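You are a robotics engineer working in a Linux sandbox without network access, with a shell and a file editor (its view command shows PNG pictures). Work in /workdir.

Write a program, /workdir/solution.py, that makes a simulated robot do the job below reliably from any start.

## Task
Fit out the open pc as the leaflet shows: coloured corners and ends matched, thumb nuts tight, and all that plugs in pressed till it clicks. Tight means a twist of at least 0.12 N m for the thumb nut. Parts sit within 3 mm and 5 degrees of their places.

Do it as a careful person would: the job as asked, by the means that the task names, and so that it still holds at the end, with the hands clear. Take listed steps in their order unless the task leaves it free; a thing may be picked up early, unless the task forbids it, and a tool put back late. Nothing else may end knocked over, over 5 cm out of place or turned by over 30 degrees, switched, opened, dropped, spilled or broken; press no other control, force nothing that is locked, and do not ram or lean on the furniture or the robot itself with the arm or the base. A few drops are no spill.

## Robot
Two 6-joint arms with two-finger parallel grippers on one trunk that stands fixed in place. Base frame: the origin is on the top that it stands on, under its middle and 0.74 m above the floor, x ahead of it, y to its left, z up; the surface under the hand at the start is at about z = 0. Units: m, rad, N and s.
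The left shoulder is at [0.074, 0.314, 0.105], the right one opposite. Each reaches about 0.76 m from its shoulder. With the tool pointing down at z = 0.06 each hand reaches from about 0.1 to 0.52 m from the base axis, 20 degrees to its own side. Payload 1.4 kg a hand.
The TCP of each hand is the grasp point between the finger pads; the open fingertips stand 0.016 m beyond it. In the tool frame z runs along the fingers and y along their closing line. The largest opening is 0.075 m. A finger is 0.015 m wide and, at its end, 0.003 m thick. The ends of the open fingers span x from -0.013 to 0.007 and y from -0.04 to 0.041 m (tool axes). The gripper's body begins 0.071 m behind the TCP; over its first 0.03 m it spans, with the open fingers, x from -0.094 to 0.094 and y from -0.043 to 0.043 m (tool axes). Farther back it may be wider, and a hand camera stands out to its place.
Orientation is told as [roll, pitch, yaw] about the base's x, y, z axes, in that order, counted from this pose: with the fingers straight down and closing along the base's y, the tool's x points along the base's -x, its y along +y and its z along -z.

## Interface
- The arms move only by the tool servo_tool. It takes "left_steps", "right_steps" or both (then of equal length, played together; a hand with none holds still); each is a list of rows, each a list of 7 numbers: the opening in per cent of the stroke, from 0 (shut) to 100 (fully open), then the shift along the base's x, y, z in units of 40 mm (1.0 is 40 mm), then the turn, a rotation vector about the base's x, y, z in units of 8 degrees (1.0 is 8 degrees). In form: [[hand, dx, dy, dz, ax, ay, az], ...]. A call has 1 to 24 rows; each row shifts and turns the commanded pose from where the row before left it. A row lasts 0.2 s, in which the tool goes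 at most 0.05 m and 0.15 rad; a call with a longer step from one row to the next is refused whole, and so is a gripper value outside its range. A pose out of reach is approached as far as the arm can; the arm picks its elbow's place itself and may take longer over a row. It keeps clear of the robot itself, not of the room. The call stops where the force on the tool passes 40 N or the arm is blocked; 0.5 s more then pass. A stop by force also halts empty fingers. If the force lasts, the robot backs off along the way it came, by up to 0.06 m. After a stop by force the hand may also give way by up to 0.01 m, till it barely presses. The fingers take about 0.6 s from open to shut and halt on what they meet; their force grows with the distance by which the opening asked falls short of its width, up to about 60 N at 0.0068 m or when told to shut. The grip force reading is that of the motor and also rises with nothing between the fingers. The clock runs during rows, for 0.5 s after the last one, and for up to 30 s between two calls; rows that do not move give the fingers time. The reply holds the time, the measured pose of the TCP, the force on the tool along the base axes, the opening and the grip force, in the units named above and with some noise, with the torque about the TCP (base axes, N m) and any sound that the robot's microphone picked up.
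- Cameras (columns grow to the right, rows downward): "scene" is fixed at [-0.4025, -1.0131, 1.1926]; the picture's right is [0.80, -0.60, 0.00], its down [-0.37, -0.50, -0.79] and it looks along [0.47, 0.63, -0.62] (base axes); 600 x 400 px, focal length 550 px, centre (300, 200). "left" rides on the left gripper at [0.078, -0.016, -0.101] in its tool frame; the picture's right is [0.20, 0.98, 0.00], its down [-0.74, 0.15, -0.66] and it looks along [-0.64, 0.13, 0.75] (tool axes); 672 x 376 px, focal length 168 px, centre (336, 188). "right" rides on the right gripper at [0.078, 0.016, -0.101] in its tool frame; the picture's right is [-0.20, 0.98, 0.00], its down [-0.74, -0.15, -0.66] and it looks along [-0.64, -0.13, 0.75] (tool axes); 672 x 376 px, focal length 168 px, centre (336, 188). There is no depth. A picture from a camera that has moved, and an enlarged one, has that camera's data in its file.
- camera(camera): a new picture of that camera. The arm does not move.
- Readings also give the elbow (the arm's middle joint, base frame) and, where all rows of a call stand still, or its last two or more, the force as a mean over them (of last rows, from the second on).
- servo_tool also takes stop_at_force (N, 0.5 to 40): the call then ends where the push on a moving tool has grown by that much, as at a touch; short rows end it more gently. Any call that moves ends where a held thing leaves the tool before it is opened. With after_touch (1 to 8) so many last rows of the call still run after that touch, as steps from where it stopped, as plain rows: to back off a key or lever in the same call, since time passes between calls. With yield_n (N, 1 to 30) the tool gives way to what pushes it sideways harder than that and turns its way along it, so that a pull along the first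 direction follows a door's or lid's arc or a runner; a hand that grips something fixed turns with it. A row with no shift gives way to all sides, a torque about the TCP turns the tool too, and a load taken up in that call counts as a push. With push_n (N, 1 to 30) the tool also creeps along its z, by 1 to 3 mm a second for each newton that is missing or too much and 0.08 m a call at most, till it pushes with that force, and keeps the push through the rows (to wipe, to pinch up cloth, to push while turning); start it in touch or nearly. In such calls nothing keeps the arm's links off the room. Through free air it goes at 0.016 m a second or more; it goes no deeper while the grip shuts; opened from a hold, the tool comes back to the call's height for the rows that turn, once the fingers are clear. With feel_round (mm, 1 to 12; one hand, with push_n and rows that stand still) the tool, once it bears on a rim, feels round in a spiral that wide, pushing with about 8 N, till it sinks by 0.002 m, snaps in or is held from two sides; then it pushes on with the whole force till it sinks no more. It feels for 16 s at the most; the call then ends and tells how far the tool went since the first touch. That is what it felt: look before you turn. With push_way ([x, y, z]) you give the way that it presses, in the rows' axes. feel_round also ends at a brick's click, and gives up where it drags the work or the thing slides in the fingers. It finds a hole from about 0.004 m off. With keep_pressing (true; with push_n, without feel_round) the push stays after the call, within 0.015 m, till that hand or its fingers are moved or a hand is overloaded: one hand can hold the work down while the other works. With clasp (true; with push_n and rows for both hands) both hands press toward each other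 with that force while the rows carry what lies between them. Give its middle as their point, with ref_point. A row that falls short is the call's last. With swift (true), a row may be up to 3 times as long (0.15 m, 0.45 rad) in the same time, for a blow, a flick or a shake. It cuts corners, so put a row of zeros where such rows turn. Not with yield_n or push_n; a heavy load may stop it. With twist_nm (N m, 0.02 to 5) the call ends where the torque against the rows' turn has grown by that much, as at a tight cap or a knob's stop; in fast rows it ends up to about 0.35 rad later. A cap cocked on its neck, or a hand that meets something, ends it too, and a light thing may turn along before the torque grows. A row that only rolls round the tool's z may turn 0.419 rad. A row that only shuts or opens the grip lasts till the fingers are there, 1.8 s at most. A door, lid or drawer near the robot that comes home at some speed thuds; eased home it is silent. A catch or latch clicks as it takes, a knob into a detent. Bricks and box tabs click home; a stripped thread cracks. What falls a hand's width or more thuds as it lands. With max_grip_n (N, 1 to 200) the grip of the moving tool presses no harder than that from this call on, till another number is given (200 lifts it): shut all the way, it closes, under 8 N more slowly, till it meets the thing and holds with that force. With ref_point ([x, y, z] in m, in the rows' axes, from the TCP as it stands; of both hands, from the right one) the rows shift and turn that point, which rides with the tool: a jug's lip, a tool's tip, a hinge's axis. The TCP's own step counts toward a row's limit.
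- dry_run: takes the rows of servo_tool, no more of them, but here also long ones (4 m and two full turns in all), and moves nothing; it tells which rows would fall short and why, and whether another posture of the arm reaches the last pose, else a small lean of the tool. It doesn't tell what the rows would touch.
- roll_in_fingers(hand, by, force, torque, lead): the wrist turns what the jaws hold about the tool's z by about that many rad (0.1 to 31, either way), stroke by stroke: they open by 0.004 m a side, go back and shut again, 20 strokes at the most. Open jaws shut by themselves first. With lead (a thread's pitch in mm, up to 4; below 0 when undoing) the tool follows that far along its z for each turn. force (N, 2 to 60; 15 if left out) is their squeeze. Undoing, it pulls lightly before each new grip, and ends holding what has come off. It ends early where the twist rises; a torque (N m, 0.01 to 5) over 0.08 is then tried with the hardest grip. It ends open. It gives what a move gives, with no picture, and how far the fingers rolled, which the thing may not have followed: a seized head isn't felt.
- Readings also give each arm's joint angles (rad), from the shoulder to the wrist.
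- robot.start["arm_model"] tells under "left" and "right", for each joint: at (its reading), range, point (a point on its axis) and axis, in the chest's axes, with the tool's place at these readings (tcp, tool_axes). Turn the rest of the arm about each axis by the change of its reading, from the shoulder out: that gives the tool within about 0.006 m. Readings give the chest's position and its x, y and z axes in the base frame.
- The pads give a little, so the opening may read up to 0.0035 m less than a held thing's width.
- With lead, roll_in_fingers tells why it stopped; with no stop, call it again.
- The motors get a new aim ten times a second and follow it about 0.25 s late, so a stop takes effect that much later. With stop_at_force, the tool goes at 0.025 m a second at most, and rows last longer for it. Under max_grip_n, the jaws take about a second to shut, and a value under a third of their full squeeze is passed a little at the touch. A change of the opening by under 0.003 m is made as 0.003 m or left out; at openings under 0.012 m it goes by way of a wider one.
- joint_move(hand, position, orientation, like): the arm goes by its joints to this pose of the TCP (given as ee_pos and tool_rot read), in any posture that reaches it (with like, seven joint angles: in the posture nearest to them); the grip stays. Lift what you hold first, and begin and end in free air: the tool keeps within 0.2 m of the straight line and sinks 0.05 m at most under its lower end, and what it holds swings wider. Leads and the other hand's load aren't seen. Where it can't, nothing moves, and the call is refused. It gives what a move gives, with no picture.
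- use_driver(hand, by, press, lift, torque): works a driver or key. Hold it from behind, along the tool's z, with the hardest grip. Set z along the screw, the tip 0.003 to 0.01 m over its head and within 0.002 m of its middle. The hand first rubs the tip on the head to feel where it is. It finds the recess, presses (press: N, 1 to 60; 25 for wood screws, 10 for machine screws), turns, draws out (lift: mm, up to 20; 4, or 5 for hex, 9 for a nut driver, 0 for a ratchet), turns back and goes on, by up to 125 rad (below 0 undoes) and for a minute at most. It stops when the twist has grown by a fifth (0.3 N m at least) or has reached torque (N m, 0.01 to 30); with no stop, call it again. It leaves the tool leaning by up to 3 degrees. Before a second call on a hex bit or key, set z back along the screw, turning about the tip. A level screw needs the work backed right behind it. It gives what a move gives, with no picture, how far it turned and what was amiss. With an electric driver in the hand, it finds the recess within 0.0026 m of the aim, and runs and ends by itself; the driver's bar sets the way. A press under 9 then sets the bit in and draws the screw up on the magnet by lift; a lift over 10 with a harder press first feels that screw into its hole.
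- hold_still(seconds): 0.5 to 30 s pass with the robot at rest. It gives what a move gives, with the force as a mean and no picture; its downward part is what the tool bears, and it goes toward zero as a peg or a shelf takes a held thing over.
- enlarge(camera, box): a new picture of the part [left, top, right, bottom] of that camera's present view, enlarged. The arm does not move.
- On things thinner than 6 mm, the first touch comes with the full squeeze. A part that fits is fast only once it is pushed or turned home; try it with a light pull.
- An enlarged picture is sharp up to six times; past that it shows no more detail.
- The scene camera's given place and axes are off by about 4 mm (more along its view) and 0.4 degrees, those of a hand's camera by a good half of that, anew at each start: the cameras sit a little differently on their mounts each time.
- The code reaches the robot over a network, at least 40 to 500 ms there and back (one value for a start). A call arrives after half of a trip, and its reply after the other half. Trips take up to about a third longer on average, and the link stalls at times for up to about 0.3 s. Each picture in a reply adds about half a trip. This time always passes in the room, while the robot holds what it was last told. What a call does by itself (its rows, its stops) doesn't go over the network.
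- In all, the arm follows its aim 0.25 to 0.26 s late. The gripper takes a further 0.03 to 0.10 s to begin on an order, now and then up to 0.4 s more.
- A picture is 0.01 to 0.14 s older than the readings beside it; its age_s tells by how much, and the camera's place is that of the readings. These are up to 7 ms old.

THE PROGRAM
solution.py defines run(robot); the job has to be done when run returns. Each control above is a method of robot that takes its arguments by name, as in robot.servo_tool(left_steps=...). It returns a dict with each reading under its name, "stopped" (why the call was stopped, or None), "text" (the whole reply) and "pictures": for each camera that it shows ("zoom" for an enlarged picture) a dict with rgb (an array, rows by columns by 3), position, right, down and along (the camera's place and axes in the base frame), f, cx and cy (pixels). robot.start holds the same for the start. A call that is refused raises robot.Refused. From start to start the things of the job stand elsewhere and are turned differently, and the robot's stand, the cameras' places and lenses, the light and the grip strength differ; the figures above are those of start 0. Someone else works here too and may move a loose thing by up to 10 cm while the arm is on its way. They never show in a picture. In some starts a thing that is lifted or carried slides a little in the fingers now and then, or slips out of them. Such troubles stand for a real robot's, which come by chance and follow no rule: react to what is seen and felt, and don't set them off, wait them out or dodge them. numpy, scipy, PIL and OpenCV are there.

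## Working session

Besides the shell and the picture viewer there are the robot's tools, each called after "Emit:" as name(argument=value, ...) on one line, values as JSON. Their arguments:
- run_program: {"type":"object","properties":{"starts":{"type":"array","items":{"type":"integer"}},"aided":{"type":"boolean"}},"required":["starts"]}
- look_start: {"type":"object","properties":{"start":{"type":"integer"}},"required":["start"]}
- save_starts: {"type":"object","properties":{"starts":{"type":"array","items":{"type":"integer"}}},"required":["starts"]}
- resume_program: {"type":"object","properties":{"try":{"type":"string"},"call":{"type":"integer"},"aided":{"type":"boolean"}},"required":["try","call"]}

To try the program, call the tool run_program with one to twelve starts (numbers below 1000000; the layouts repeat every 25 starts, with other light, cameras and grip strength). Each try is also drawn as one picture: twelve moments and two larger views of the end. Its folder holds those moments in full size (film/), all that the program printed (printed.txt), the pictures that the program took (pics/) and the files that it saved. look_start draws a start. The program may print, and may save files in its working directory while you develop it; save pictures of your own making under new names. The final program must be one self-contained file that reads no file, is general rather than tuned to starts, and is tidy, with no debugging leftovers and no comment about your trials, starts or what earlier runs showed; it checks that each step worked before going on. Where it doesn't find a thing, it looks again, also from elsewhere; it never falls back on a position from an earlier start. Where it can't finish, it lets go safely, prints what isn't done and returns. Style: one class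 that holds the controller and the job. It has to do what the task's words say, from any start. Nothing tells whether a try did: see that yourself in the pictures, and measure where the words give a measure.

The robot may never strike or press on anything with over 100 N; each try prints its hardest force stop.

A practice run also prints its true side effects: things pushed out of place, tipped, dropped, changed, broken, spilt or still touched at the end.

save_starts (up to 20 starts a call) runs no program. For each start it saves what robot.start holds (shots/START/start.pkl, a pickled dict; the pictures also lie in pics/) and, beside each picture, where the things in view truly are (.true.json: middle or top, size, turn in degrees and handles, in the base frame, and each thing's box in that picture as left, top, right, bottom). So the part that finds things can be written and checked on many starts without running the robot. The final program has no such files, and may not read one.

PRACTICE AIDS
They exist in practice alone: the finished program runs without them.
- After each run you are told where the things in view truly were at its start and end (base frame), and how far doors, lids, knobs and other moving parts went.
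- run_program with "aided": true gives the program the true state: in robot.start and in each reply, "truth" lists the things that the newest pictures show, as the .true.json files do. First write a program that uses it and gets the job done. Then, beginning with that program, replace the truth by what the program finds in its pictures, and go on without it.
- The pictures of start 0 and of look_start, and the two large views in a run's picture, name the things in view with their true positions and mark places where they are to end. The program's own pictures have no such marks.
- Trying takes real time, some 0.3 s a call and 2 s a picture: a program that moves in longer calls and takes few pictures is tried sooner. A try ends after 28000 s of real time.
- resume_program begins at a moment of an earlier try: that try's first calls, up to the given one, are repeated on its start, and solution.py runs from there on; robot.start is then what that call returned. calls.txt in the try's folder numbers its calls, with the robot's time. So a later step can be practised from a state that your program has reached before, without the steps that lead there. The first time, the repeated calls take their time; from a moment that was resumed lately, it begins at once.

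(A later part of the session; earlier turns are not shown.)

```bash
cd /workdir; sed -n 186,233p src/c_models.py | cut -c1-200; cat src/k_work.py | cut -c1-200; cat src/l_look.py | cut -c1-200
```

```text
             entry=7, symmetry=4, stands=True, base="large heat sink", force=FIRM, clicks=True),
        kind("small heat sink", small_sink_shape(), ["blue"], [(-78.2, -33.9, 13)],
             [site(0, 0, 13, axis, 30, 5) for axis in (X, Y)] + [site(x, 0, 15, Y, 30, 4, 1) for x in (-9, 9)]
             + [site(0, y, 15, X, 30, 4, 1) for y in (-9, 9)] + [site(0, 0, 10, Z, 20, 4, 2)],
             entry=5.2, symmetry=2, doubles=(1,), stands=True, force=FIRM, clicks=True),
        kind("case fan", case_fan_shape(), ["black"], [(50.1, 122.8, 12)],
             [site(0, 0, 44, X, 56, 8)] + [site(x, 0, 47, Y, 15, 9) for x in (0, 20)] + [site(20, 0, 14, Y, 15, 6)]
             + [site(0, 0, z, X, 56, 4, 0.5) for z in (10, 28, 46)] + [site(x, 0, 28, Z, 56, 4, 0.5) for x in (0, 18)],
             entry=16, symmetry=2, heights=(8,), force=12),
        kind("memory module", memory_shape(), ["red"], [(22.05, y, 13.5) for y in (-20.5, -46.4)],
             [site(x, 0, 26, Y, 6.6, 8) for x in (0, -20, 20, -48, 48)]
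             + [site(x, 0, 17.75, Z, 35.5, 3, 1) for x in (0, -30, 30, -55, 55)],
             entry=6.5, doubles=(2,), heights=(11,), force=FIRM, clicks=True),
        kind("network card", network_shape(), ["green"], [(-75.35, 94.8, 13.5)],
             [site(-4.15, y, 39, X, 9.9, 8) for y in (0, -16)] + [site(-4.15, -12, 20, X, 9.9, 6, 1)]
             + [site(-2, 0, 26.25, Z, 52.5, 5), site(-2, 26, 29.55, Z, 45.9, 5), site(-2, -23, 29.55, Z, 45.9, 5)]
             + [site(-9, 40.9, 42, Y, 1.2, 4, 6)],
             entry=6.5, doubles=(1, 2, 3), heights=(0, 10), rests=(0, -90, -90), force=FIRM, clicks=True),
        kind("graphics card", graphics_shape(), ["black", "purple", "yellow"], [(-23.2, 68.7, 13.5)],
             [site(-6.25, y, 46, X, 14.1, 9) for y in (0, -22, 22, -48)] + [site(-6.25, y, 20, X, 14.1, 7, 1) for y in (-40, 30)]
             + [site(-3, y, 30.25, Z, 60.5, 6) for y in (0, -32, 32)]
             + [site(-3, y, 33.55, Z, 53.9, 5) for y in (-54, 54)] + [site(-8, 67.1, z, Y, 1.2, 4, 6) for z in (20, 36, 52)],
             entry=6.5, doubles=(2,), heights=(0, 10), rests=(0, -90, -90), force=FIRM, clicks=True),
        kind("disk drive", drive_shape(), ["yellow"], [(-51.35, y, 6.2) for y in (-82.7, -118.7)],
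             [site(x, 0, 58, Y, 9.4, 10) for x in (0, -16, 16, -32, 32)] + [site(x, 0, 24, Y, 9.4, 10) for x in (-30, 0, 30)]
             + [site(x, 0, 66, Y, 9.4, 6, 1) for x in (-42, 42)] + [site(x, 0, 39.45, Z, 69.3, 3.5, 3) for x in (-12, -36)],
             entry=22, doubles=(2,), heights=(8,), force=FIRM, clicks=True),
        kind("power supply", supply_shape(), ["slate", "black"], [(57.3, -100.65, 6)],
             [site(x, 0, 42, Y, 50, 9) for x in (0, -16, 16)] + [site(x, 0, 46, Y, 50, 8, 1) for x in (-32, 32)]
             + [site(x, 0, 12, Y, 50, 8, 1) for x in (0, -25, 25)] + [site(x, 12, 27.5, Z, 55, 8, 1) for x in (0, -25, 25)],
             entry=14, symmetry=2, heights=(0,), stands=True, force=12),
    ]


def holder_kinds():
    return [kind(name, shape, ["pink"], doubles=(2,), heights=(0,))
            for name, shape in (("slotted holder", rack_shape()), ("pegged holder", mat_shape()))]


def homes_of(holder, part):
    """The poses, in a holder's axes, of the places that it has for such a part."""
    places = {("slotted holder", "memory module"): [(-117.5, 0, 11, -90), (-73.5, 0, 11, -90)],
              ("slotted holder", "disk drive"): [(117, 0, 8, -90), (70.5, 0, 8, -90)],
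              ("slotted holder", "network card"): [(-28, 0, 10, 0)],
              ("slotted holder", "graphics card"): [(28, 0, 10, 0)],
              ("pegged holder", "processor"): [(-55.5, -22, 20, 90)],
              ("pegged holder", "case fan"): [(49.5, -26, 8, 0)]}.get((holder.kind.name, part.kind.name), [])
    return [pose(spin(Z, place[3] * DEG), np.array(place[:3]) * MM) for place in places]

    # ------------------------------------------------------------ moving finely

    def ease(self, arm, joints, rest=3):
        """A short smooth move of the command to these joint angles."""
        start = unchain(arm.side, arm.aim)
        step = gap(arm.aim, chain(arm.side, joints).tool)
        count = 4 + int(max(length(step[:3]) / 0.06, length(step[3:]) / 0.02))
        shares = (1 - np.cos(np.arange(1, count + 1) * math.pi / count)) / 2
        return self.send(arm, chain(arm.side, start + shares[:, None] * (joints - start)).tool, rest)

    def learn(self, arm, tool):
        """Learns by how much the joints trail on their way to this pose; gives what is left to go."""
        arm.trim = np.clip(arm.trim + 0.8 * (self.solve(arm, tool) - arm.joints - arm.play), -0.1, 0.1)
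        here = self.tool(arm)
        trace('   step z %.1f left' % (here[2, 3] / MM), (tool - here)[:3, 3] / MM, 'rot', gap(here, tool)[:3] / DEG, 'F', arm.force, 'lead', (unchain(arm.side, arm.aim) - arm.joints) * 1e3, level=2) 
        return Record(shift=(tool - here)[:3, 3], turn=length(gap(here, tool)[:3]))

    def step_to(self, arm, tool):
        joints = self.solve(arm, tool)
        if self.reach(arm, joints) < 0:
            raise Trouble(f"the {arm.name} arm is at the end of its reach")
        self.unhindered(arm, self.ease(arm, np.clip(joints + arm.trim, JOINT_LOW, JOINT_HIGH)))
        return self.learn(arm, tool)

    def relax(self, arm):
        """Takes the push off the hand and leaves it where it is."""
        arm.trim = np.zeros(6)
        self.ease(arm, arm.joints, 2)

    def steer(self, arm, tool, within, weights=1):
        """Brings the tool to this pose in free air."""
        for _ in range(7):
            left = self.step_to(arm, tool)
            if length(left.shift * weights) < within and left.turn < 12 * within:
                break

    def creep(self, arm, tool, stride):
        """Goes straight to this pose step by step; gives how far short of it something stopped the hand."""
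        start = self.tool(arm)[:3, 3]
        way, distance = unit(tool[:3, 3] - start), length(tool[:3, 3] - start)
        left, stalls = distance, 0
        for _ in range(int(distance / stride) + 10):
            before = left
            self.step_to(arm, shifted(tool, -way * max(left - stride, 0)))
            left, strain = (tool[:3, 3] - self.tool(arm)[:3, 3]) @ way, -arm.force @ way - 4 * length(way[:2])
            stalls = (stalls + 1 + (strain > 5.5)) * (before - left < 0.4 * stride and strain > 2.5)
            if left < 0.6 * MM or stalls > 1:
                break
        return left

    def feel_in(self, arm):
        """Bears the held part on a rim and feels round till it sinks in; the command leads so that the hand keeps its tilt."""
        self.ease(arm, arm.joints + deflection(arm.side, arm.joints, -FEEL * UP), 1)
        reply = self.send(arm, np.zeros((0, 4, 4)), 2, push_n=FEEL + 2, feel_round=3, push_way=list(-UP))
        trace('felt', 'F', arm.force, {k: v for k, v in reply.items() if k not in ('text', 'pictures') and not k.startswith(('left_', 'right_', 'chest'))})  #dbg
        if not reply["halt"]:
            self.anchor(arm)
        arm.trim = np.zeros(6)

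    def press(self, arm, most, aside, clicks):
        """Presses the held part down ever harder, and with a force aside, till more clicks are heard or the force is at its most."""
        joints = arm.joints
        lean = lambda force: self.ease(arm, joints + deflection(arm.side, joints, force), 2)
        for force in (8, 16, 22, 27, 31, 35, 38, 41, 44, 47, 50):
            borne = arm.force[Z]
            halted = lean(aside - force * UP)["halt"] or (force > 31 and arm.force[Z] < borne - 12)
            trace('   press', force, 'moved', (self.tool(arm) - self.links(arm, joints).tool)[:3, 3] / MM, 'F', arm.force, level=1.5)  #dbg
            if halted or self.clicks > clicks or arm.force[Z] > most or force > 1.4 * most:
                break
        trace('pressed', force, 'F', arm.force, 'click' if self.clicks > clicks else 'silent')  #dbg
        if force > 31:
            self.anchor(arm)
        elif force > 8 and not halted:
            lean(-3 * UP)
        self.relax(arm)

    def withdraw(self, arm, shift, rest=0):
        """Moves the hand straight by this shift; it turns where the arm can't keep it as it is."""
        if length(shift) > MM:
            joints = self.displaced(arm, self.tool(arm), np.linspace(0, 1, 9)[1:, None] * shift)
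            arm.trim = FRICTION / STIFFNESS * np.tanh((joints[-1] - arm.joints) / 0.02)
            if arm.load:
                arm.trim += deflection(arm.side, arm.joints, 1.5 * UP)
            self.glide(arm, np.clip(joints + arm.trim, JOINT_LOW, JOINT_HIGH), 0.3, rest)

    def go_near(self, arm, tool):
        """Brings the tool to this pose by a clear way, the last of it slowly, and lets it settle there."""
        self.attempt = arm, self.solve(arm, tool)
        if np.abs(self.solve(arm, tool) - arm.joints).max() > 0.12:
            shift = self.headroom(arm, tool)
            above = self.displaced(arm, tool, shift[None])[0]
            self.travel(arm, above)
            if shift.any():
                self.steer(arm, self.links(arm, above).tool, 4 * MM, [1, 1, 0.3])
        self.steer(arm, tool, 3 * MM)

    # ------------------------------------------------------------ looking closely

    def look_over(self, arm, shape, frame, spare):
        return self.look_at(arm, apply(frame, shape.bulk[0].points), spare)

    def post_witness(self, arm, shape, frame):
        """Brings the other hand to where its camera sees a shape from the side; gives a list of the hands that see it."""
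        other, links = self.other(arm), self.links(arm, arm.joints)
        points = apply(frame, shape.skin[::len(shape.skin) // 20 + 1])
        middle = points.mean(0)
        joints = self.viewpoints(other, np.tile(middle, (6000, 1)), (0.18, 0.55), 0.35 if middle[Z] < 0.1 else -0.2)[:400]
        sights = (self.links(other, joints).tool @ other.mount)[:, :3, 3] - middle
        lines = points + np.geomspace(0.008, 0.16, 8)[:, None, None, None] * unit(sights)[:, None]
        free = (room_over(self.levels, lines) >= 0) & (room_along(*links.points[2:4], lines) > 0.04)
        tool = frame @ inverse(arm.load.pose) if arm.load else links.tool
        free &= room_beside(hand_solids(arm.side, round(arm.width, 3)), apply(inverse(tool), lines)) > 0
        parallax = length(np.cross(unit(sights), unit((links.tool @ arm.mount)[:3, 3] - middle)))
        worth = free.all(0).mean(1) * parallax * (0.7 + np.abs(unit(sights) @ links.tool[:3, Y]))
        worth /= np.maximum(length(sights), 0.28)
        best = np.argsort(-worth)[:200]
        room = self.room_for(other, joints[best]) if len(best) else worth
        costs = np.where(room > 0.04, -worth[best] * np.minimum(room + 0.05, 0.12), np.inf)
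        if any(self.visit(other, goal, 3) for goal in joints[best[cheapest(costs)[:4]]]):
            return [arm, other]
        trace('NO WITNESS', len(joints))  #dbg
        return [arm]

    def inspect(self, arm, part):
        """Tells from close by where a resting part is; gives its pose as this hand sees it, or None where it lies far off."""
        kind, before = part.kind, part.pose
        look = lambda hands: self.prepare([self.look_over(hand, part.shape, before, 0.02) for hand in hands], [part])
        views, others = look([arm]), self.scene([part])
        if unhidden(views[0], apply(before, part.shape.skin)) < 0.6:
            views += look(self.post_witness(arm, part.shape, before)[1:])
            self.park(self.other(arm))
        best = weigh(views, kind, before, others)
        rivals = [weigh(views, kind, bedded(kind, frame), others) for frame in mistakable(kind, before)]
        if best.merit < 0.3:
            near = lambda points: length(points - apply(before, part.shape.middle)) < 0.04
            rivals.append(detect(views, kind, near, self.present([part]), self.random) or best)
        best = max([best] + rivals, key=lambda seen: credit(kind, seen) * (1.07 if seen is best else 1))
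        trace('inspect', kind.name, 'found %.2f merit %.2f' % (best.found, best.merit), steps(before, best.pose), 'at', best.pose[:3, 3] / MM, 'rivals', ' '.join('%.2f' % (credit(kind, r) / (credit(ki
        shot(views, part.shape, best.pose, others, 'inspect')  #dbg
        frame = aligned(kind, bedded(kind, best.pose), before)
        moved = length(apply(frame, part.shape.skin) - apply(before, part.shape.skin)).max()
        if best.merit < (0.13 if moved < 0.02 else 0.2):
            self.lose(part, "is not where it was", doubted=True)
        part.pose, part.merit = frame, best.merit
        if moved < 5 * MM:
            return shifted(part.pose, (apply(best.pose, part.shape.middle) - apply(part.pose, part.shape.middle)))
        return None

    def lose(self, part, why, doubted=False):
        """Strikes off a part's pose, so that it will be looked for, lying any way up."""
        part.last, part.pose, part.seat = apply(part.pose, part.shape.middle), None, None
        part.kind, part.misses = tumbled(part.kind), 0
        part.doubted += [part.last] * doubted
        raise Trouble(f"the {part.kind.name} {why}")

    def miss_load(self, arm):
        load, arm.load = arm.load, None
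        load.part.pose = self.tool(arm) @ load.pose
        self.lose(load.part, "slipped out of the fingers")

    def feel_load(self, arm):
        """Checks that the part is still between the fingers; gives its pose."""
        if arm.load.width > THIN and arm.width < 0.6 * MM:
            self.miss_load(arm)
        arm.load.part.pose = self.tool(arm) @ arm.load.pose
        return arm.load.part.pose

    def fit_load(self, arm, views, others):
        """Tells from these views, its own hand's first, how a part sits in the fingers; only two views show a great change."""
        load, tool = arm.load, views[0].tool
        shape, guess, spread = load.part.shape, tool @ load.pose, slack_of(load.pose)
        seen = fit(views, shape, guess, spread / 6, others, 5)
        if any(unhidden(view, apply(guess, shape.skin)) > 0.4 for view in self.prepare(views[1:])):
            wide = home_in(views, shape, guess, spread, others, self.random, 0.9, slack_of(load.pose, 4), 1.25 if load.sure else 1.1)
            great = length(apply(wide.pose, shape.skin) - apply(guess, shape.skin)).max() > 4 * MM
            if wide.found > (0.4 if great else CLEAR):
                seen, load.sure = wide, True
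        trace('load', load.part.kind.name, 'views %d found %.2f width %.1f' % (len(views), seen.found, arm.width / MM), steps(pose(position=PAD), aligned(load.part.kind, inverse(tool) @ seen.pose, loa
        shot(views, shape, seen.pose, others, 'load')  #dbg
        load.found = seen.found
        if seen.found > 0.2:
            load.pose = aligned(load.part.kind, inverse(tool) @ seen.pose, load.pose)

    def load_views(self, arm):
        """Pictures of the held part in free air from its own hand and, if there is a place for that, the other."""
        shape, frame = arm.load.part.shape, self.feel_load(arm)
        hands = self.post_witness(arm, shape, frame)
        views = [self.look_over(arm, shape, self.feel_load(arm), 0.015)]
        for other in hands[1:]:
            fingers, tool = fingers_shape(round(arm.width, 4)), views[0].tool
            side = self.look_at(other, np.r_[apply(frame, shape.skin), apply(tool, fingers.skin)], 0.01)
            holder = side.own.pop(1)
            laid = register(side, fingers, tool, apply(tool, PAD), [(shape, frame)], self.random)
            if laid.found > 0.2:
                move_view(side, laid.shift)
                side.own.append(holder)
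                views.append(side)
        return views

    def check_load(self, arm):
        """Looks how the part sits in the fingers, in free air, and from the side too if it shows badly."""
        self.fit_load(arm, [self.look_over(arm, arm.load.part.shape, self.feel_load(arm), 0.015)], self.scene())
        if arm.load.found < 0.25 and arm.load.width > THIN:
            arm.load.sure = False
            self.fit_load(arm, self.load_views(arm), self.scene())

    def show_load(self, arm):
        """Holds the part up between the arms and weighs the ways in which it may sit; puts it down if none fits."""
        load, kind = arm.load, arm.load.part.kind
        options = self.solve(arm, meeting_poses(arm.side)[:600])
        options = options[np.argsort(length(options - arm.joints))[:100]]
        self.park(self.other(arm))
        self.travel(arm, options[np.minimum(self.room_for(arm, options), 0.06).argmax()])
        views = self.load_views(arm)
        self.fit_load(arm, views, [])
        swings = pose(position=PAD) @ pose(spin(Y, np.array([25, -25, 50, -50, 75, -75]) * DEG)) @ pose(position=-PAD)
        flips = [frame for frame in mistakable(kind, load.pose) if length(gap(load.pose, aligned(kind, frame, load.pose))[:3]) > 1]
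        starts, tool = [load.pose, *(swings @ load.pose), *flips], views[0].tool
        fits = [fit(views, kind.shape, tool @ start, slack_of(start) * 2, [], 5) for start in starts]
        credits = np.array([seen.found * seen.count ** 0.35 for seen in fits])
        credits[:1 + len(swings)] *= 0.93 if load.refused and kind.leans > 1 else 1.1
        credits[0] *= 1.05
        best = fits[credits.argmax()]
        trace('shown', kind.name, 'refused' * load.refused, 'found %.2f' % best.found, 'choice', credits.argmax(), ' '.join('%.2f' % c for c in credits / (credits.max() + 1e-9)))  #dbg
        shot(views, kind.shape, best.pose, [], 'shown')  #dbg
        if best.found > 0.2:
            load.pose = aligned(kind, inverse(tool) @ best.pose, load.pose)
        load.sure, load.refused = True, False
        if best.found < 0.2:
            self.put_down(arm)
            self.lose(load.part, "could not be made out in the fingers")

    def move_pc(self, frame):
        """Enters that the PC now stands at this pose, with all that is fitted in it."""
        trace('PC MOVED', steps(self.pc.pose, level(frame)))  #dbg
        shift = level(frame) @ inverse(self.pc.pose)
        for thing in [self.pc] + [thing for thing in self.things if thing.seat is not None]:
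            thing.pose = shift @ thing.pose
        self.chart()

    def seat_views(self, hands, part, place):
        """Pictures of a part and its place in the PC from these hands, each laid onto what the part is fitted to."""
        base = next((t for t in self.things if t.kind and t.kind.name == part.kind.base), self.pc)
        points = np.r_[apply(part.pose, part.shape.skin), apply(self.pc.pose @ place, np.c_[0.05 * np.array(SIGNS), np.zeros(4)])]
        views = []
        for hand in hands:
            view, middle = self.look_at(hand, points, 0.008), apply(self.pc.pose, place[:3, 3])
            eye = view.pose
            if not self.lay_onto(view, base, part, middle):
                if views:
                    break
                self.pc.astray = True
                raise Trouble(f"the seat of the {part.kind.name} could not be made out")
            drift, before = eye @ inverse(view.pose), self.pc.pose
            if not views and length((apply(drift, middle) - middle)[:2]) > 4 * MM:
                self.move_pc(drift @ before)
                move_view(view, self.pc.pose @ inverse(before))
            views.append(view)
        return views

    def lay_onto(self, view, base, part, point):
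        """Lays a view onto a base or, where that leaves doubt, onto the PC with all in it; tells whether it could."""
        hiding = lambda *things: self.scene([part, *things]) + [(part.shape, part.pose)]
        laid = register(view, base.shape, base.pose, point, hiding(base), self.random)
        if laid.found < 0.4 or length(laid.offset) > 4 * MM:
            fitted = [thing for thing in self.things if thing.seat is not None and thing is not part]
            whole = joined(self.pc.shape, [(thing.shape, inverse(self.pc.pose) @ thing.pose) for thing in fitted])
            rival = register(view, whole, self.pc.pose, point, hiding(self.pc, *fitted), self.random)
            if laid.found < CLEAR or (rival.merit > laid.merit and length(rival.offset - laid.offset) > 3 * MM):
                laid = rival
        if laid.found > 0.2:
            move_view(view, laid.shift)
        shot([view], base.shape, base.pose, hiding(base), 'base')  #dbg
        return laid.found > 0.2

    def as_read(self, view, place):
        """A place in the PC as the readings of the arm that took this view have it."""
        return self.links(view.arm, view.joints).tool @ inverse(view.tool) @ self.pc.pose @ place

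    def sight_seat(self, hands, place):
        """Looks at the held part over its place; gives that as the first hand's readings have it."""
        arm = hands[0]
        self.feel_load(arm)
        views = self.seat_views(hands, arm.load.part, place)
        self.fit_load(arm, views, self.scene())
        return self.as_read(views[0], place)

    def check_seated(self, hands, part, place):
        """Looks at a part that was let go in its place; tells by how much it stands too high."""
        views = self.seat_views(hands, part, place)
        others, shape, frame = self.scene([part]), part.shape, self.pc.pose @ place
        spread = about(pose(position=-shape.middle), doubt(1.5, 1.5))
        seen = home_in(views, shape, part.pose, spread, others, self.random, 0.4, 16 * spread, 1.2)
        part.pose = aligned(part.kind, seen.pose, frame)
        off = gap(frame, part.pose)
        trace('seated', part.kind.name, 'views %d found %.2f' % (len(views), seen.found), steps(frame, part.pose))  #dbg
        shot(views, shape, part.pose, others, 'seated')  #dbg
        if seen.found < 0.15:
            self.lose(part, "is not to be seen in its seat")
        if length(off[3:5]) > 3.5 * MM or length(off[:2]) > part.kind.slant or off[5] > part.kind.proud + 2.2 * MM:
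            part.kind, part.seat = tumbled(part.kind), None
            raise Trouble(f"the {part.kind.name} does not sit well")
        return off[5]
```

```bash
cd /workdir; cat src/n_job.py | cut -c1-200; cat /tmp/tc.py; cat /tmp/tc2.py; cat exp/t1.py; cat exp/dev.py | cut -c1-200
```

```text
    # ------------------------------------------------------------ the steps of the leaflet

    @property
    def mishaps(self):
        """What may go wrong in a step; a choice among no options at all shows as a ValueError or an IndexError."""
        return Trouble, self.robot.Refused, ValueError, IndexError

    def recover(self):
        """Eases both hands off whatever they touch and takes them clear."""
        self.chart()
        for arm in sorted(self.arms, key=lambda arm: bool(arm.load)):
            try:
                self.relax(arm)
                if not arm.load and arm.width < MM:
                    self.grip(arm, 2 * SLACK)
                tool = self.tool(arm)
                room = lambda shifts: self.room_for(arm, self.displaced(arm, tool, shifts))
                if self.room_for(arm, arm.joints[None])[0] < 0.02:
                    ways = HOVER * np.array([UP, -tool[:3, Z]])
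                    self.withdraw(arm, ways[(room(ways / 3) + room(ways)).argmax()])
                self.anchor(arm)
                if arm.load:
                    arm.load.sure = False
                else:
                    self.park(arm)
            except self.mishaps as trouble:
                print(f"While clearing the hands, {trouble}.")

    def persist(self, step, *arguments):
        """Repeats a step till it tells that it is done, and clears the hands after each setback."""
        self.setbacks = []
        for _ in range(6 * SETBACKS):
            if self.time > PATIENCE:
                break
            try:
                if step(*arguments):
                    return
            except self.mishaps as trouble:
                print(f"Trying again: {trouble}.")
                save(self, 'trouble')  #dbg
                isinstance(trouble, (ValueError, IndexError)) and print('CRASH', _tb.format_exc()[-1200:])  #dbg
                self.recover()
                self.setbacks.append(self.attempt)
                if len(self.setbacks) > SETBACKS:
                    raise Trouble(trouble) from None
        raise Trouble("it does not get on")

    def advance(self, kind, seat):
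        """Does the next thing that brings a part of this kind into this seat; tells whether it is home."""
        if self.pc.astray:
            self.look_for_pc()
        parts = [thing for thing in self.things if thing.kind and thing.kind.name == kind.name]
        for part in parts:
            if part.seat is not None and np.array_equal(part.seat, seat):
                return not kind.proud or self.tighten(part)
        for part in parts:
            if part.pose is None and (part.last is not None or all(p.pose is None or p.seat is not None for p in parts)):
                self.look_for(part)
        holder = next((arm for arm in self.arms if arm.load), None)
        if holder:
            self.feel_load(holder)
            plan = self.plan(holder.load.part, seat)
            plan.then() if plan.cost < np.inf else self.put_down(holder)
            return False
        loose = [part for part in parts if part.seat is None and part.pose is not None]
        if not loose:
            raise Trouble(f"no {kind.name} was found")
        strayed = [part for part in loose if self.in_pc(apply(part.pose, part.shape.middle)[None])[0]]
        part, plan = min(((part, self.plan(part, seat)) for part in strayed or loose), key=lambda pair: pair[1].cost)
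        low = np.ptp(apply(part.pose, part.shape.skin)[:, Z]) < 0.03 or plan.cost == np.inf
        aside = self.plan_shove(part) if low and plan.cost > 3 * REGRIP else plan
        if aside.cost + REGRIP < plan.cost:
            self.shove(aside.arm, part, aside.tool, aside.shift)
        elif plan.cost < np.inf:
            self.take(plan.arm, part, plan.grip)
        else:
            self.lose(part, "lies where no grip was found for it", doubted=True)
        return False

    def let_go(self):
        """Puts what is held down on the table, gently, and takes both hands away."""
        for arm in self.arms * 3:
            try:
                if arm.load:
                    self.put_down(arm)
            except self.mishaps as trouble:
                print(f"While letting go, {trouble}.")
                self.recover()
                self.setbacks.append(self.attempt)
        self.recover()

    def get_ready(self):
        """Finds the PC, learns the arms' errors on it and takes stock of the table."""
        views = [view for arm in self.arms for view in self.sweep(arm, (0.6, -0.1, -0.8))]
        self.pc.pose = self.find_pc(views)
        self.calibrate()
        self.take_stock(views)
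        return True

    def work(self):
        """Does the job in the leaflet's order."""
        steps = [(kind, seat) for kind in self.kinds for seat in kind.seats]
        try:
            self.wake()
            self.persist(self.get_ready)
            while steps:
                self.persist(self.advance, *steps[0])
                steps.pop(0)
            print("The PC is fitted out.")
        except self.mishaps as trouble:
            print(f"Stopped: {trouble}. Not fitted: {', '.join(kind.name for kind, _ in steps)}.")
        self.let_go()


def run(robot):
    Assembler(robot).work()
import re,glob,sys,collections,numpy as np
D=collections.defaultdict(list)
for f in sorted(glob.glob('runs/04[67]_start*/log.txt')):
    name=None
    for l in open(f):
        if l.startswith('=='): name=l.split(None,2)[2].strip(); seq=[]; D[name].append((f[9:16],l.split()[1],seq)); last=None; continue
        if name is None: continue
        if '] touch' in l: last='t'; 
        if ' seen [' in l and last=='t':
            v=[float(x) for x in re.search(r'seen \[(.*?)\]',l)[1].split()]; seq.append([v[3],v[4],l.split()[-1] if l.split()[-1] in('in','rim') else 'off','']); last=None
        if ('pressed' in l or 'felt' in l) and seq: seq[-1][3]+=('c' if 'click' in l or 'snap' in l else 's' if 'pressed' in l else 'f')
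for name,L in D.items():
    first=np.array([s[0][:2] for _,_,s in L if s]); print(name,len(L),'touches',collections.Counter(len(s) for _,_,s in L).most_common(),'first rms',np.sqrt((first**2).mean(0)).round(1))
    pairs=np.array([a[:2]+b[:2] for _,_,s in L if len(s)>1 for a,b in [s[:2]]])
    if len(pairs)>3: print('    1st vs 2nd: rms2',np.sqrt((pairs[:,2:]**2).mean()).round(2),'rms diff',np.sqrt(((pairs[:,2:]-pairs[:,:2])**2).mean()).round(2),'rms half',np.sqrt(((pairs[:,2:]-.6*pairs[:,:2])**2).mean()).round(2),len(pairs))
for name in ('memory module','network card','graphics card'):
    k=0 if name[0]=='m' else 1
    print(name,' '.join('%.1f%s'%(s[0][k],s[0][3]) for _,_,s in sorted([x for x in D[name] if x[2]],key=lambda x:x[2][0][k])))
import re,glob,sys,collections,numpy as np
np.set_printoptions(precision=1,suppress=True,linewidth=200)
D=collections.defaultdict(list)
for f in sorted(glob.glob('runs/04[567]_start*/log.txt')):
    name=None
    for l in open(f):
        if l.startswith('=='): name=l.split(None,2)[2].strip(); seq=[]; D[name].append((f[9:16],l.split()[1],seq)); last=None; arm='';continue
        if name is None: continue
        if '] plan' in l and 'insert' in l: arm=l.split()[-2][0]+l.split()[-3]
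        if 'Trying' in l and seq: seq=[]; D[name].append((f[9:16],'again',seq))
        if '] touch' in l: last=[float(x) for x in re.search(r'touch \[(.*?)\]',l)[1].split()]
        if ' seen [' in l and last:
            v=[float(x) for x in re.search(r'seen \[(.*?)\]',l)[1].split()]; seq.append((np.array(last[3:5]),np.array(v[3:5]),l.split()[-1] if l.split()[-1] in('in','rim') else 'off',arm)); last=None
for name,L in D.items():
    T=np.array([s[0][0] for _,_,s in L if s]); S=np.array([s[0][1] for _,_,s in L if s])
    P=np.array([np.r_[s[0][0],s[1][0],s[0][1],s[1][1]] for _,_,s in L if len(s)>1]).reshape(-1,8)
    r=lambda x:np.sqrt((x**2).mean()).round(2)
    print(name,'ctrl',r(T),'percep',r(S-T),'| pairs',len(P),*(['t1',r(P[:,:2]),'t2',r(P[:,2:4]),'slope',((P[:,:2]*P[:,2:4]).sum()/(P[:,:2]**2).sum()).round(2),'p1',r(P[:,4:6]-P[:,:2]),'p2',r(P[:,6:]-P[:,2:4]),'pslope',(((P[:,4:6]-P[:,:2])*(P[:,6:]-P[:,2:4])).sum()/((P[:,4:6]-P[:,:2])**2).sum()).round(2)] if len(P)>2 else []))
for st,sec,s in D['thumb nut']:
    if len(s)>2: print(st,sec,s[0][3],' | '.join('%s>%s %s'%(t,v,k[0]) for t,v,k,_ in s))
S=[(np.hypot(*v),k) for _,_,s in D['thumb nut'] for t,v,k,_ in s]
for lo in np.arange(0,3,.5): print(lo,collections.Counter(k for r,k in S if lo<=r<lo+.5))
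C=[(float(s[0][3][1:]),s[0][3][0],s[0][2]=='in') for _,_,s in D['thumb nut'] if s]
for w in 'lr': print(w,np.mean([c[2] for c in C if c[1]==w]).round(2),sum(c[1]==w for c in C))
def go(robot):
    a=known(robot)
    return job(a,[0,1,(2,0),(2,1)] if a.start_no in (31,40,23,27) else [6,(9,0),(9,1),7],260,430)
def run(robot):
    quietly(lambda: go(robot))

# ---- development harness
import pickle as _pk, time as _tm, os as _os, sys as _sys, resource as _rs, glob as _gl, zlib as _zl, traceback as _tb
np.set_printoptions(precision=1, suppress=True, linewidth=200)
class Counter:
    def __init__(s, robot, n=0): s.r=robot; s.n=n; s.start=robot.start; s.Refused=robot.Refused; s.t=0; s.truth={}
    def __getattr__(s, k):
        f=getattr(s.r,k)
        def call(**a):
            s.n+=1
            if s.n>min(CAP): raise Budget('calls')
            r=f(**a); s.t=r.get('time_s',s.t)
            if r.get('heard') and (r['heard']!='snap' or k!='servo_tool' or 1): print('[%d] HEARD'%s.n,r['heard'])
            if r.get('stopped'): print('[%d] STOPPED'%s.n,r['stopped'])
            if 'truth' in r: s.truth=r['truth']
            return r
        return call
def bare(shapes):
    keep=[(s,s.templates) for s in shapes]
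    for s in shapes: s.templates={}
    return keep
def save(a, name):
    if not hasattr(a.robot,'n'): return
    d=dict(a.__dict__); d['robot']=d['levels']=None
    keep=bare(list({id(s):s for s in [a.pc.shape]+[k.shape for k in a.kinds]+[t.shape for t in a.things]}.values()))
    open(f'state_{a.robot.n:04d}_{name}.pkl','wb').write(_zl.compress(_pk.dumps((d, a.robot.n)),1))
    for s,t in keep: s.templates=t
def restore(robot, path):
    raw=open(sorted(_gl.glob(path if path[0]=='/' else '/workdir/runs/'+path))[-1],'rb').read()
    d,n=_pk.loads(raw if raw[0]==0x80 else _zl.decompress(raw)); a=Assembler.__new__(Assembler); a.__dict__=d; a.robot=Counter(robot,n); CUR[0]=a
    a.kinds=part_kinds(); new={k.name:k for k in a.kinds+holder_kinds()}; a.pc.shape=pc_shape(); a.pc.kind=None; a.pc.__dict__.setdefault('astray',False)
    for t in a.things:
        if t.kind: t.kind=tumbled(new[t.kind.name]) if t.kind.leans>1 else new[t.kind.name]; t.shape=t.kind.shape
        t.__dict__.setdefault('last',None); t.__dict__.setdefault('doubted',[]); t.__dict__.setdefault('misses',0); t.__dict__.setdefault('merit',0.3); t.__dict__.setdefault('seat',None)
    for arm in a.arms: arm.__dict__.setdefault('trim',np.zeros(6)); arm.__dict__.setdefault('droop',np.zeros(6))
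    for arm in a.arms:
        if arm.load: arm.load.__dict__.setdefault('refused',False); arm.load.__dict__.setdefault('found',0)
    d.setdefault('clicks',0); d['setbacks']=d.get('setbacks') or []; d.setdefault('attempt',None); d.setdefault('clutter',np.where(a.ground>a.fixtures,a.ground,0)[::2,::2])
    a.chart(); return a
def plot(a, name='map.png'):
    im=relief(a.scene(),a.ground)[...,0]/1e4; im=cv2.applyColorMap(np.uint8(np.clip(np.sqrt(im/.1),0,1)*255),cv2.COLORMAP_TURBO)
    y=int((a.pc.pose[1,3]-MAP_LOW[1])/CELL); cv2.imwrite(name,im[90:460,max(0,y-290):y+290][::-1,::-1])
FORCE_MODE=[None]; LEVEL=1.5; CUR=[None]; LOG=[None]; KEEP=True
def trace(*a,level=1):
    if level<=LEVEL: print('[%d]'%(CUR[0].robot.n if CUR[0] and hasattr(CUR[0].robot,'n') else 0),*a)
AUDIT=[]
def audit(arm,reply):
    if not reply['stopped'] and not any('out of reach' in k for k in reply):
        e=gap(arm.aim,chain(arm.side,arm.joints).tool); _pk.dump((CUR[0].robot.n,arm.side,unchain(arm.side,arm.aim),arm.joints,arm.force,arm.torque,arm.load and arm.load.part.kind.name),open('raw.pk',
        trace('audit',np.array(AUDIT[-1]),level=3)
class Budget(Exception): pass
CAP=[10**9,10**9]
def steps(a,b): return gap(a,b)*np.repeat([1/DEG,1/MM],3)
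def name_of(shape):
    a=CUR[0]
    return 'pc' if shape is a.pc.shape else next((t.kind.name if t.kind else 'leaflet' for t in a.things if t.shape is shape),None)
def shot(views,shape,frame,others,name):
    n=CUR[0].robot.n
    for k,view in enumerate(views):
        im=(255*(view.rgb/255.)**0.7).astype(np.uint8)
        for p in outline(view,[(s,inverse(view.pose)@f) for s,f in [(shape,frame)]+view.own+others],1500,4).pixels: im[int(p[1]),int(p[0])]=(255,0,255)
        im=np.ascontiguousarray(im[::-1,::-1,::-1]); cv2.putText(im,'%d %s %s'%(n,name,view.arm.name),(4,16),0,0.6,(0,255,255),1); cv2.imwrite('v%04d_%s%d.jpg'%(n,name,k),im,[1,80])
    if KEEP:
        vs=[dict(rgb=cv2.imencode('.jpg',v.rgb,[1,95])[1],pose=v.pose,tool=v.tool,joints=v.joints,white=v.white,f=v.f,centre=v.centre,size=v.size,arm=v.arm.name) for v in views]
        arms=[dict(joints=x.joints,play=x.play,width=x.width) for x in CUR[0].arms]
        _pk.dump(dict(n=n,name=name,views=vs,arms=arms,shape=name_of(shape),frame=frame,others=[(name_of(s),f) for s,f in others]),open('views.pk','ab'))
def keep_views(a,views,part):
    name='stockviews.pk' if part is None else 'lookviews_%04d_%d.pk'%(a.robot.n,[t is part for t in a.things].index(True))
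    _pk.dump([dict(rgb=cv2.imencode('.jpg',v.rgb,[1,93])[1],pose=v.pose,tool=v.tool,joints=v.joints,white=v.white,f=v.f,centre=v.centre,size=v.size,arm=v.arm.name,own=[f for s,f in v.own]) for v in vi
    if part is not None: save(a,'look')
def pick_test(a,name,xy,total):
    parts=[t for t in a.things if t.kind and t.kind.name==name and t.pose is not None]; part=min(parts,key=lambda t:length(t.pose[:2,3]*1e3-xy))
    for t in parts:
        if t is not part: t.kind=Record(**{**vars(t.kind),'name':'spare'})
    CAP[0]=a.robot.n+total; print('== pick',name); k=part.kind
    try: a.persist(lambda: a.advance(k,k.seats[0]) or any(x.load for x in a.arms)); r='held'
    except (Trouble,Budget) as e: r=repr(e)
    CAP[0]=10**9
    return '%s %s at %d/%d; '%(name,r,a.robot.n,len(a.setbacks))
def job(a, only=None, per=450, total=10**9):
    """All steps not yet done; goes on after a failed one."""
    out=[]; CAP[1]=a.robot.n+total
    for i,k in enumerate(a.kinds):
        for j,seat in enumerate(k.seats):
            there=[t for t in a.things if t.kind and t.kind.name==k.name and t.seat is not None and np.abs(t.seat-seat).max()<.005]
            if (only and (i,j) not in only and i not in only) or (there and (not k.proud or getattr(there[0],'tight',0))): continue
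            if a.robot.n>=CAP[1] or any(x.load for x in a.arms): continue
            n=a.robot.n; print('== %d.%d'%(i,j),k.name); CAP[0]=n+per
            try:
                a.persist(a.advance,k,seat); out.append('%d.%d:%d%s'%(i,j,a.robot.n-n,'/%d'%len(a.setbacks) if a.setbacks else ''))
                for t in a.things: t.tight=t.seat is not None
            except Exception as e:
                print('FAILED',k.name,repr(e)); out.append('%d.%d:%s'%(i,j,'CAP' if isinstance(e,Budget) else 'FAIL' if isinstance(e,Trouble) else 'CRASH'))
                if not isinstance(e,(Trouble,Budget)): print(_tb.format_exc()[-1100:])
                CAP[0]=a.robot.n+60; CAP[1]+=60*(a.robot.n>CAP[1]); stop=isinstance(e,Budget) and a.robot.n>CAP[1]-61
                try: a.let_go()
                except Exception: print(_tb.format_exc()[-600:])
                if stop: CAP[1]=0
            save(a,'after_%d_%d'%(i,j))
    CAP[:]=10**9,10**9
    a.recover()
    print('audit pct 50 90 99', np.percentile(AUDIT,[50,90,99],axis=0).T.ravel())
    return 'RESULT '+' '.join(out)+' calls %d time %.0f cpu %.0f'%(a.robot.n,a.robot.t,_tm.process_time())
def quietly(f):
    old=_sys.stdout; _sys.stdout=open('log.txt','w',1)
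    try: r=f()
    except Exception: r=_tb.format_exc()[-900:]; print(r)
    else: print(r)
    _sys.stdout=old; print(r)
def fresh(robot,only=None,**k):
    a=CUR[0]=Assembler(Counter(robot)); a.wake(); a.persist(a.get_ready); plot(a); save(a,'stock')
    print('pc',a.pc.pose[:2,3]*1e3,' '.join('%s %.2f'%(t.kind.name[:4],t.merit) for t in a.things if t.kind))
    return job(a,only,**k)
def which(robot):
    import json
    pos=np.array(robot.start['pictures']['scene']['position'])
    table=json.load(open('/workdir/dev/starts.json'))
    L=min(table,key=lambda k:length(np.array(table[k])-pos))
    return int(L) if length(np.array(table[L])-pos)<2e-4 else None
def known(robot):
    L=which(robot)
    f=sorted(_gl.glob('/workdir/runs/*_start%s/state_*stock.pkl'%L))[-1]
    a=restore(robot,f); a.robot.n=0; a.start_no=int(L)
    keep=[(arm.given_mount,arm.mount) for arm in a.arms]; a.note(robot.start)
    for arm in a.arms: arm.aim=read_pose(robot.start,arm.name); arm.opening=STROKE
    a.wake()
    for arm,(g,m) in zip(a.arms,keep): arm.given_mount,arm.mount=g,m
    return a
```

```bash
cd /workdir; cat /tmp/mem.py; python3 /tmp/mem.py | cut -c1-190 | head -70; python3 /tmp/tc.py | cut -c1-600
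```

```text
import re,glob,sys
for f in sorted(glob.glob('runs/04[5-7]_start*/log.txt')):
    sec=None; seen=None; pr=[]
    for l in open(f):
        if l.startswith('=='): sec=l.split()[1]; mem='memory' in l; continue
        if sec is None or not mem: continue
        if ' seen [' in l: seen=re.sub(r'\s+',' ',l[l.index('seen')+5:].split(' F ')[0]); pr=[]
        if ' press ' in l and 'moved' in l: pr.append(re.sub(r'\s+',' ',l[l.index('moved')+6:].split(' F ')[0]))
        if 'pressed' in l:
            print(f[5:16],sec,l.split()[2],l.split()[-1][:1],seen,'|',pr[min(2,len(pr)-1)],pr[min(3,len(pr)-1)] )
045_start25 6.0 27 c [ 0.2 -0.2 0.2 -0.8 -0.4 2.7] height 3.0 | [ 3.3 2.1 -4.1] [ 3.8 2.6 -6. ]
045_start25 6.1 38 s [ 0.4 1.3 -0.2 -0.5 1.7 3. ] height 4.6 | [-0.3 -0. -3.7] [-1.5 0.7 -6.2]
045_start25 6.1 50 s [ 0.5 1.4 -0.1 -0.6 1.8 2.9] height 4.5 | [-0.5 -0.3 -3.8] [-2.4 0.7 -6.4]
045_start26 6.0 44 s [-0.2 0.6 0.1 -1. 0. 2.4] height 3.2 | [ 2.8 -1.5 -4.4] [ 3.1 -1.6 -6. ]
045_start26 6.0 44 c [ 0.3 0. 0.1 -0.8 0.4 3.4] height 3.4 | [ 2.1 -0.4 -5.8] [ 2.4 -0.4 -6.7]
045_start26 6.1 27 c [ 0.1 -0.4 -0. 0.7 -0.1 2.8] height 3.3 | [-1.7 1. -4.2] [-2.9 0.6 -7.7]
045_start28 6.0 22 c [ 0.7 -0.2 0.2 -1. -0.4 2.5] height 2.9 | [ 2.1 1.5 -3.3] [ 2.1 1.5 -3.3]
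045_start28 6.1 16 c [ 0.4 -0.6 0.2 -0.8 0.3 1.4] height 2.1 | [ 2.3 -0.5 -2.1] [ 2.3 -0.5 -2.1]
045_start29 6.0 27 c [-0.1 0.1 0.4 0.4 0.7 2.7] height 2.9 | [-0.4 -1. -2.7] [-0.6 -1. -4.8]
045_start29 6.1 27 c [ 3.9 -0.2 0.4 -0. 2.5 3. ] height 3.5 | [ 0.3 -1.5 -2.5] [ 0.3 -1. -4.8]
045_start34 6.0 8 c [ 0.8 -0.2 0. -1. -0.2 2.5] height 2.8 | [ 2.8 1.1 -1.2] [ 2.8 1.1 -1.2]
045_start34 6.1 41 s [ 0.3 1. -0.1 0.8 2.2 2.7] height 3.8 | [-1.1 -1.2 -3.5] [-1.9 -1. -4.8]
045_start34 6.1 41 s [ 0.5 1.6 -0.2 0.8 3.2 2.8] height 4.7 | [-1.6 -1.1 -3.2] [-3.3 -0. -5.5]
045_start34 6.1 41 s [-0.8 -0.1 -0. 0.3 -3. 0.6] height 0.8 | [-4.1 1.8 -4.3] [-4.8 2.1 -6.1]
045_start36 6.0 27 c [ 0.5 0.1 0.4 -1.3 0.3 2.1] height 2.3 | [ 1.2 -1.1 -2.2] [ 1.5 -1.1 -4. ]
045_start36 6.1 27 c [ 0.4 0.3 0.3 -0.3 0.1 2.6] height 3.0 | [ 0.6 -0.1 -2.3] [ 0.7 -0.1 -4.4]
045_start39 6.0 27 c [-0.3 0.3 0.1 0.3 -0.4 2.3] height 2.7 | [-2. 1. -2.7] [-3.8 1.1 -5.7]
045_start39 6.1 27 c [ 0.7 -0.1 0. -0.8 -0.6 2.5] height 2.6 | [ 0.9 1.8 -2.4] [ 0.6 1.7 -4.7]
046_start63 6.0 35 c [-0.4 -0.7 0.2 0.7 0.1 3.1] height 3.9 | [-2.8 1. -3.1] [-4.6 1.9 -5.7]
046_start63 6.1 8 c [ 0.3 0.2 0.4 -1.2 -0.1 2.1] height 2.3 | [ 2.2 0.8 -0.8] [ 2.2 0.8 -0.8]
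046_start64 6.1 27 c [ 0.6 -0.1 0.2 0.3 0.2 2.8] height 2.9 | [ 0. -0.8 -3. ] [-0.8 -1. -5.4]
046_start65 6.0 41 s [ 0.2 -0.6 0.4 0.3 1. 2.2] height 3.0 | [-2.1 -1.2 -2.6] [-3.7 -0.1 -4.8]
046_start65 6.0 27 c [ 0.5 0.5 0.4 -0. 0.3 3.1] height 3.7 | [-2. 0.7 -3.6] [-2.2 0.8 -6. ]
046_start65 6.1 22 c [-0.3 -0.1 0.4 -0.2 0. 2.3] height 2.4 | [ 1.4 0.8 -2.7] [ 1.4 0.8 -2.7]
046_start66 6.0 22 c [-0. -0.5 0.1 0.6 -0.2 2.5] height 3.1 | [-2.5 0.1 -3.9] [-2.5 0.1 -3.9]
046_start66 6.1 31 c [ 0.4 -0.1 0.2 0.3 -0. 3.3] height 3.5 | [ 0.3 0.6 -2.4] [ 0.2 0.8 -3. ]
046_start67 6.0 27 c [ 0.3 -0.4 0.1 0.1 -0.4 2.5] height 3.0 | [-1.2 0.6 -3.3] [-2.9 0.2 -7.5]
046_start67 6.1 27 c [ 0.3 -0.4 -0.1 0.1 -0.7 2.4] height 3.0 | [-0.2 1.3 -2.8] [-0.2 1.2 -5.8]
046_start68 6.1 22 c [ 0.5 -0.7 0.1 -0.1 -0.4 2.4] height 3.3 | [ 1.2 1.8 -4.7] [ 1.2 1.8 -4.7]
046_start69 6.0 27 c [ 0.6 -0.4 0.2 0.7 0.3 1.5] height 2.0 | [-2.6 -0.5 -3.4] [-4.3 0.1 -5.3]
046_start69 6.1 22 c [-0.2 -0.4 0.1 -0.4 -1.3 1.5] height 1.9 | [ 0.5 2.2 -4.2] [ 0.5 2.2 -4.2]
046_start70 6.0 35 c [-0.4 0.5 0.1 0.1 0.8 3.3] height 4.0 | [-0.9 -2. -2.1] [-1.6 -1.7 -4.2]
046_start70 6.1 27 c [ 0.4 0.2 0.2 0.8 -0. 2.4] height 2.6 | [-1.1 0.6 -1.9] [-2.4 1.2 -5. ]
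046_start71 6.0 38 c [-0. -0.3 0.3 -0. -0.3 3. ] height 3.4 | [ 0.4 2.2 -3.6] [-0.7 3. -5.5]
046_start72 6.0 41 s [-0.4 1.1 -0.1 -1.7 -0.9 2.9] height 4.2 | [ 0.6 1.8 -2.9] [ 0.3 1.7 -3.9]
046_start72 6.0 44 s [-1.2 0.8 0. -1.3 -0.7 2.8] height 3.7 | [ 0.3 1.9 -2.5] [-0.2 1.5 -3.5]
046_start72 6.0 8 c [-0. -0.5 0.2 0.7 0.5 1.7] height 2.3 | [-1.5 -1.2 -0.8] [-1.5 -1.2 -0.8]
046_start73 6.0 22 c [ 0.2 0.2 0.3 0.5 -0.2 2.1] height 2.4 | [-2.8 1.7 -4. ] [-2.8 1.7 -4. ]
046_start73 6.1 41 s [-0.6 -0.6 0.4 0.8 -0.5 3.4] height 4.1 | [-0.3 1.8 -3.2] [-0.9 3. -5.5]
047_start74 6.0 27 c [-0.1 0.3 0.1 -0.4 0.4 3. ] height 3.4 | [ 0.1 -0.9 -1. ] [ 0.3 -1. -1.7]
047_start74 6.1 27 c [ 0. -0.9 0.1 0.4 -0.7 3. ] height 4.1 | [ 0. 1.4 -1.5] [-0.3 1.4 -1.8]
047_start75 6.0 27 c [ 0.1 -0. -0.1 -0.1 0. 2.4] height 2.4 | [ 1.5 0.1 -3.9] [ 1.8 -0.1 -6.1]
047_start75 6.1 31 c [-0.2 -0.6 0.2 -0.1 -0.1 1.8] height 2.5 | [ 1. 2. -3.5] [ 0.8 1.8 -4.4]
047_start76 6.0 44 s [ 0.5 -0.2 0.1 -0.8 0. 3.4] height 3.6 | [ 0.1 -1.5 -4.1] [-0.3 -1.5 -7. ]
047_start76 6.0 27 c [-0. 0.2 0.2 -0.9 -0.4 2.9] height 3.1 | [-1.3 0.3 -4.7] [-1.7 0.7 -7.6]
047_start76 6.1 27 c [ 0.4 -0.5 0. 0.4 -0.4 3.1] height 3.7 | [-0.7 1. -4.2] [-1.6 0.8 -7. ]
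047_start77 6.0 35 c [-1. -0.6 0.2 -0.2 -0.3 3.3] height 4.1 | [-0. 1.8 -2.9] [-0.3 2.3 -3.9]
047_start77 6.1 22 c [-0.6 -0.2 0.3 -0.1 -0.5 2.5] height 2.7 | [ 1.5 1.4 -3.1] [ 1.5 1.4 -3.1]
047_start78 6.1 27 c [ 0.2 -0.6 0.2 0.2 -0.1 2.6] height 3.3 | [ 1.6 0.7 -2.8] [ 1.9 0.6 -4.5]
047_start79 6.0 22 c [3.3 0. 0.2 0.9 2.6 3.5] height 3.7 | [-1.1 -0.6 -4.2] [-1.1 -0.6 -4.2]
047_start79 6.1 31 c [-0.5 -0.1 0.1 0.4 -0.3 3. ] height 3.2 | [-0. 0.8 -2.7] [-1.5 1.6 -4.8]
047_start80 6.0 41 s [-0.5 -1.2 0.2 0.1 -0.1 2.7] height 4.1 | [-0.1 1.9 -3.1] [-1.6 2.7 -5.3]
047_start80 6.0 27 c [-0.2 -0.1 0.3 0.1 0.1 3.2] height 3.3 | [-0.5 1.1 -3.7] [-0.4 2.5 -6.8]
047_start80 6.1 27 c [ 0.3 0.2 0.3 -0.4 0.3 3. ] height 3.2 | [ 1.7 1. -3.9] [ 1.9 1. -5.4]
047_start81 6.0 22 c [ 0.3 0. -0.1 0.4 -0.1 3. ] height 3.0 | [-2.9 1.8 -5.7] [-2.9 1.8 -5.7]
047_start81 6.1 35 c [-0.7 -0.5 0.3 0.9 -0.1 2.5] height 3.1 | [-4.5 -0.1 -4.9] [-5.2 1.3 -7.2]
047_start82 6.0 41 s [ 0.2 -0.7 0.3 0.7 0.5 2.8] height 3.7 | [-3.8 -0.9 -2.9] [-5.5 0.4 -6.1]
047_start82 6.0 41 s [ 0.3 -1.2 0.2 1.2 0.4 2.5] height 4.0 | [-3.9 -0.3 -3. ] [-4.9 0.5 -4.6]
047_start82 6.0 41 s [-0.1 -1.2 0.4 1.8 0.9 2.4] height 3.7 | [-2.1 -1.1 -2.2] [-3.2 -0.7 -4.2]
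047_start82 6.0 41 s [-0.3 -1.4 0.1 1.3 -0.1 2.6] height 4.2 | [-2.5 0.6 -2.7] [-3.2 1.6 -4.2]
047_start83 6.0 35 s [-0.9 -0.9 0.2 1.1 -0.7 2.4] height 3.5 | [-3.2 3. -5.4] [-3.3 3.8 -6.8]
047_start83 6.0 35 s [-0.7 -1.3 0.2 0.8 -1.1 2. ] height 3.6 | [-1.9 4.4 -4.9] [-1.6 5. -6.3]
047_start83 6.0 38 s [ 0.1 -0.3 0.1 -0.2 -0.1 2.2] height 2.5 | [-0.1 0.9 -3.7] [-1.1 2. -6. ]
047_start83 6.1 35 s [-0.1 -1.3 0.1 -0.4 -1.2 2.3] height 3.8 | [ 0.1 3.9 -3.8] [-0.8 4.8 -6.2]
047_start84 6.1 27 c [ 0.1 0.1 0.3 -0.7 -0.2 2.1] height 2.3 | [ 1.9 1.9 -2.6] [ 2.4 2.4 -4.7]
047_start85 6.1 22 c [ 0.3 -0.3 0.4 -1.2 -0.7 3. ] height 3.4 | [ 1.8 2. -3.4] [ 1.8 2. -3.4]
processor 24 touches [(1, 20), (2, 3), (3, 1)] first rms [1.5 0.8]
    1st vs 2nd: rms2 0.71 rms diff 2.64 rms half 1.56 4
large heat sink 24 touches [(1, 24)] first rms [0.8 0.5]
thumb nut 96 touches [(1, 68), (2, 13), (3, 7), (5, 4), (4, 2), (11, 1), (9, 1)] first rms [1.3 1.1]
    1st vs 2nd: rms2 1.81 rms diff 2.55 rms half 2.04 28
red cooler fan 24 touches [(1, 23), (3, 1)] first rms [0.5 0.5]
small heat sink 24 touches [(1, 24)] first rms [0.3 0.4]
case fan 24 touches [(1, 23), (3, 1)] first rms [0.5 0.5]
memory module 48 touches [(1, 38), (2, 6), (4, 1), (3, 1), (7, 1), (5, 1)] first rms [0.7 0.4]
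    1st vs 2nd: rms2 0.62 rms diff 0.64 rms half 0.49 10
network card 24 touches [(1, 20), (2, 3), (3, 1)] first rms [1.3 0.7]
    1st vs 2nd: rms2 1.15 rms diff 2.2 rms half 1.74 4
graphics card 24 touches [(1, 23), (2, 1)] first rms [0.9 1.1]
disk drive 48 touches [(1, 38), (0, 6), (2, 4)] first rms [0.8 0.9]
    1st vs 2nd: rms2 0.58 rms diff 2.01 rms half 1.43 4
power supply 24 touches [(1, 21), (2, 2), (6, 1)] first rms [0.8 0.9]
memory module -1.0f -0.9fs -0.7fc -0.7c -0.7fc -0.6fc -0.5c -0.5fc -0.3c -0.3fc -0.2c -0.2f -0.2c -0.1fc -0.1fc 0.0fs 0.1fc 0.1fc 0.1fc 0.1fc 0.1fc 0.2fc 0.2fc 0.2fc 0.3fc 0.3fc 0.3fc 0.3fc 0.3c 0.4fc 0.4fc 0.4fc 0.5fc 0.5fc 0.5fs 0.5fs 0.6fc 0.6fc 0.7c 0.7fc 0.7fc 0.8c 0.8c 0.9fc 1.4fs 1.5fs 1.6f 1.8f
network card -1.6f -1.1c -1.0c -1.0c -0.7f -0.5c -0.5c -0.4c -0.4c -0.3c -0.3c -0.3c -0.2c -0.2f -0.2c -0.1c 0.2c 0.2c 0.4c 0.5c 0.5c 0.6c 1.1s 1.5c
graphics card -2.1c -1.6c -1.3c -1.2c -1.1c -0.7c -0.6c -0.6c -0.5c -0.4c -0.4c -0.3c -0.2c -0.2c -0.2c -0.2c 0.1c 0.1c 0.1c 0.4c 0.6c 1.0c 1.2c 3.6
```

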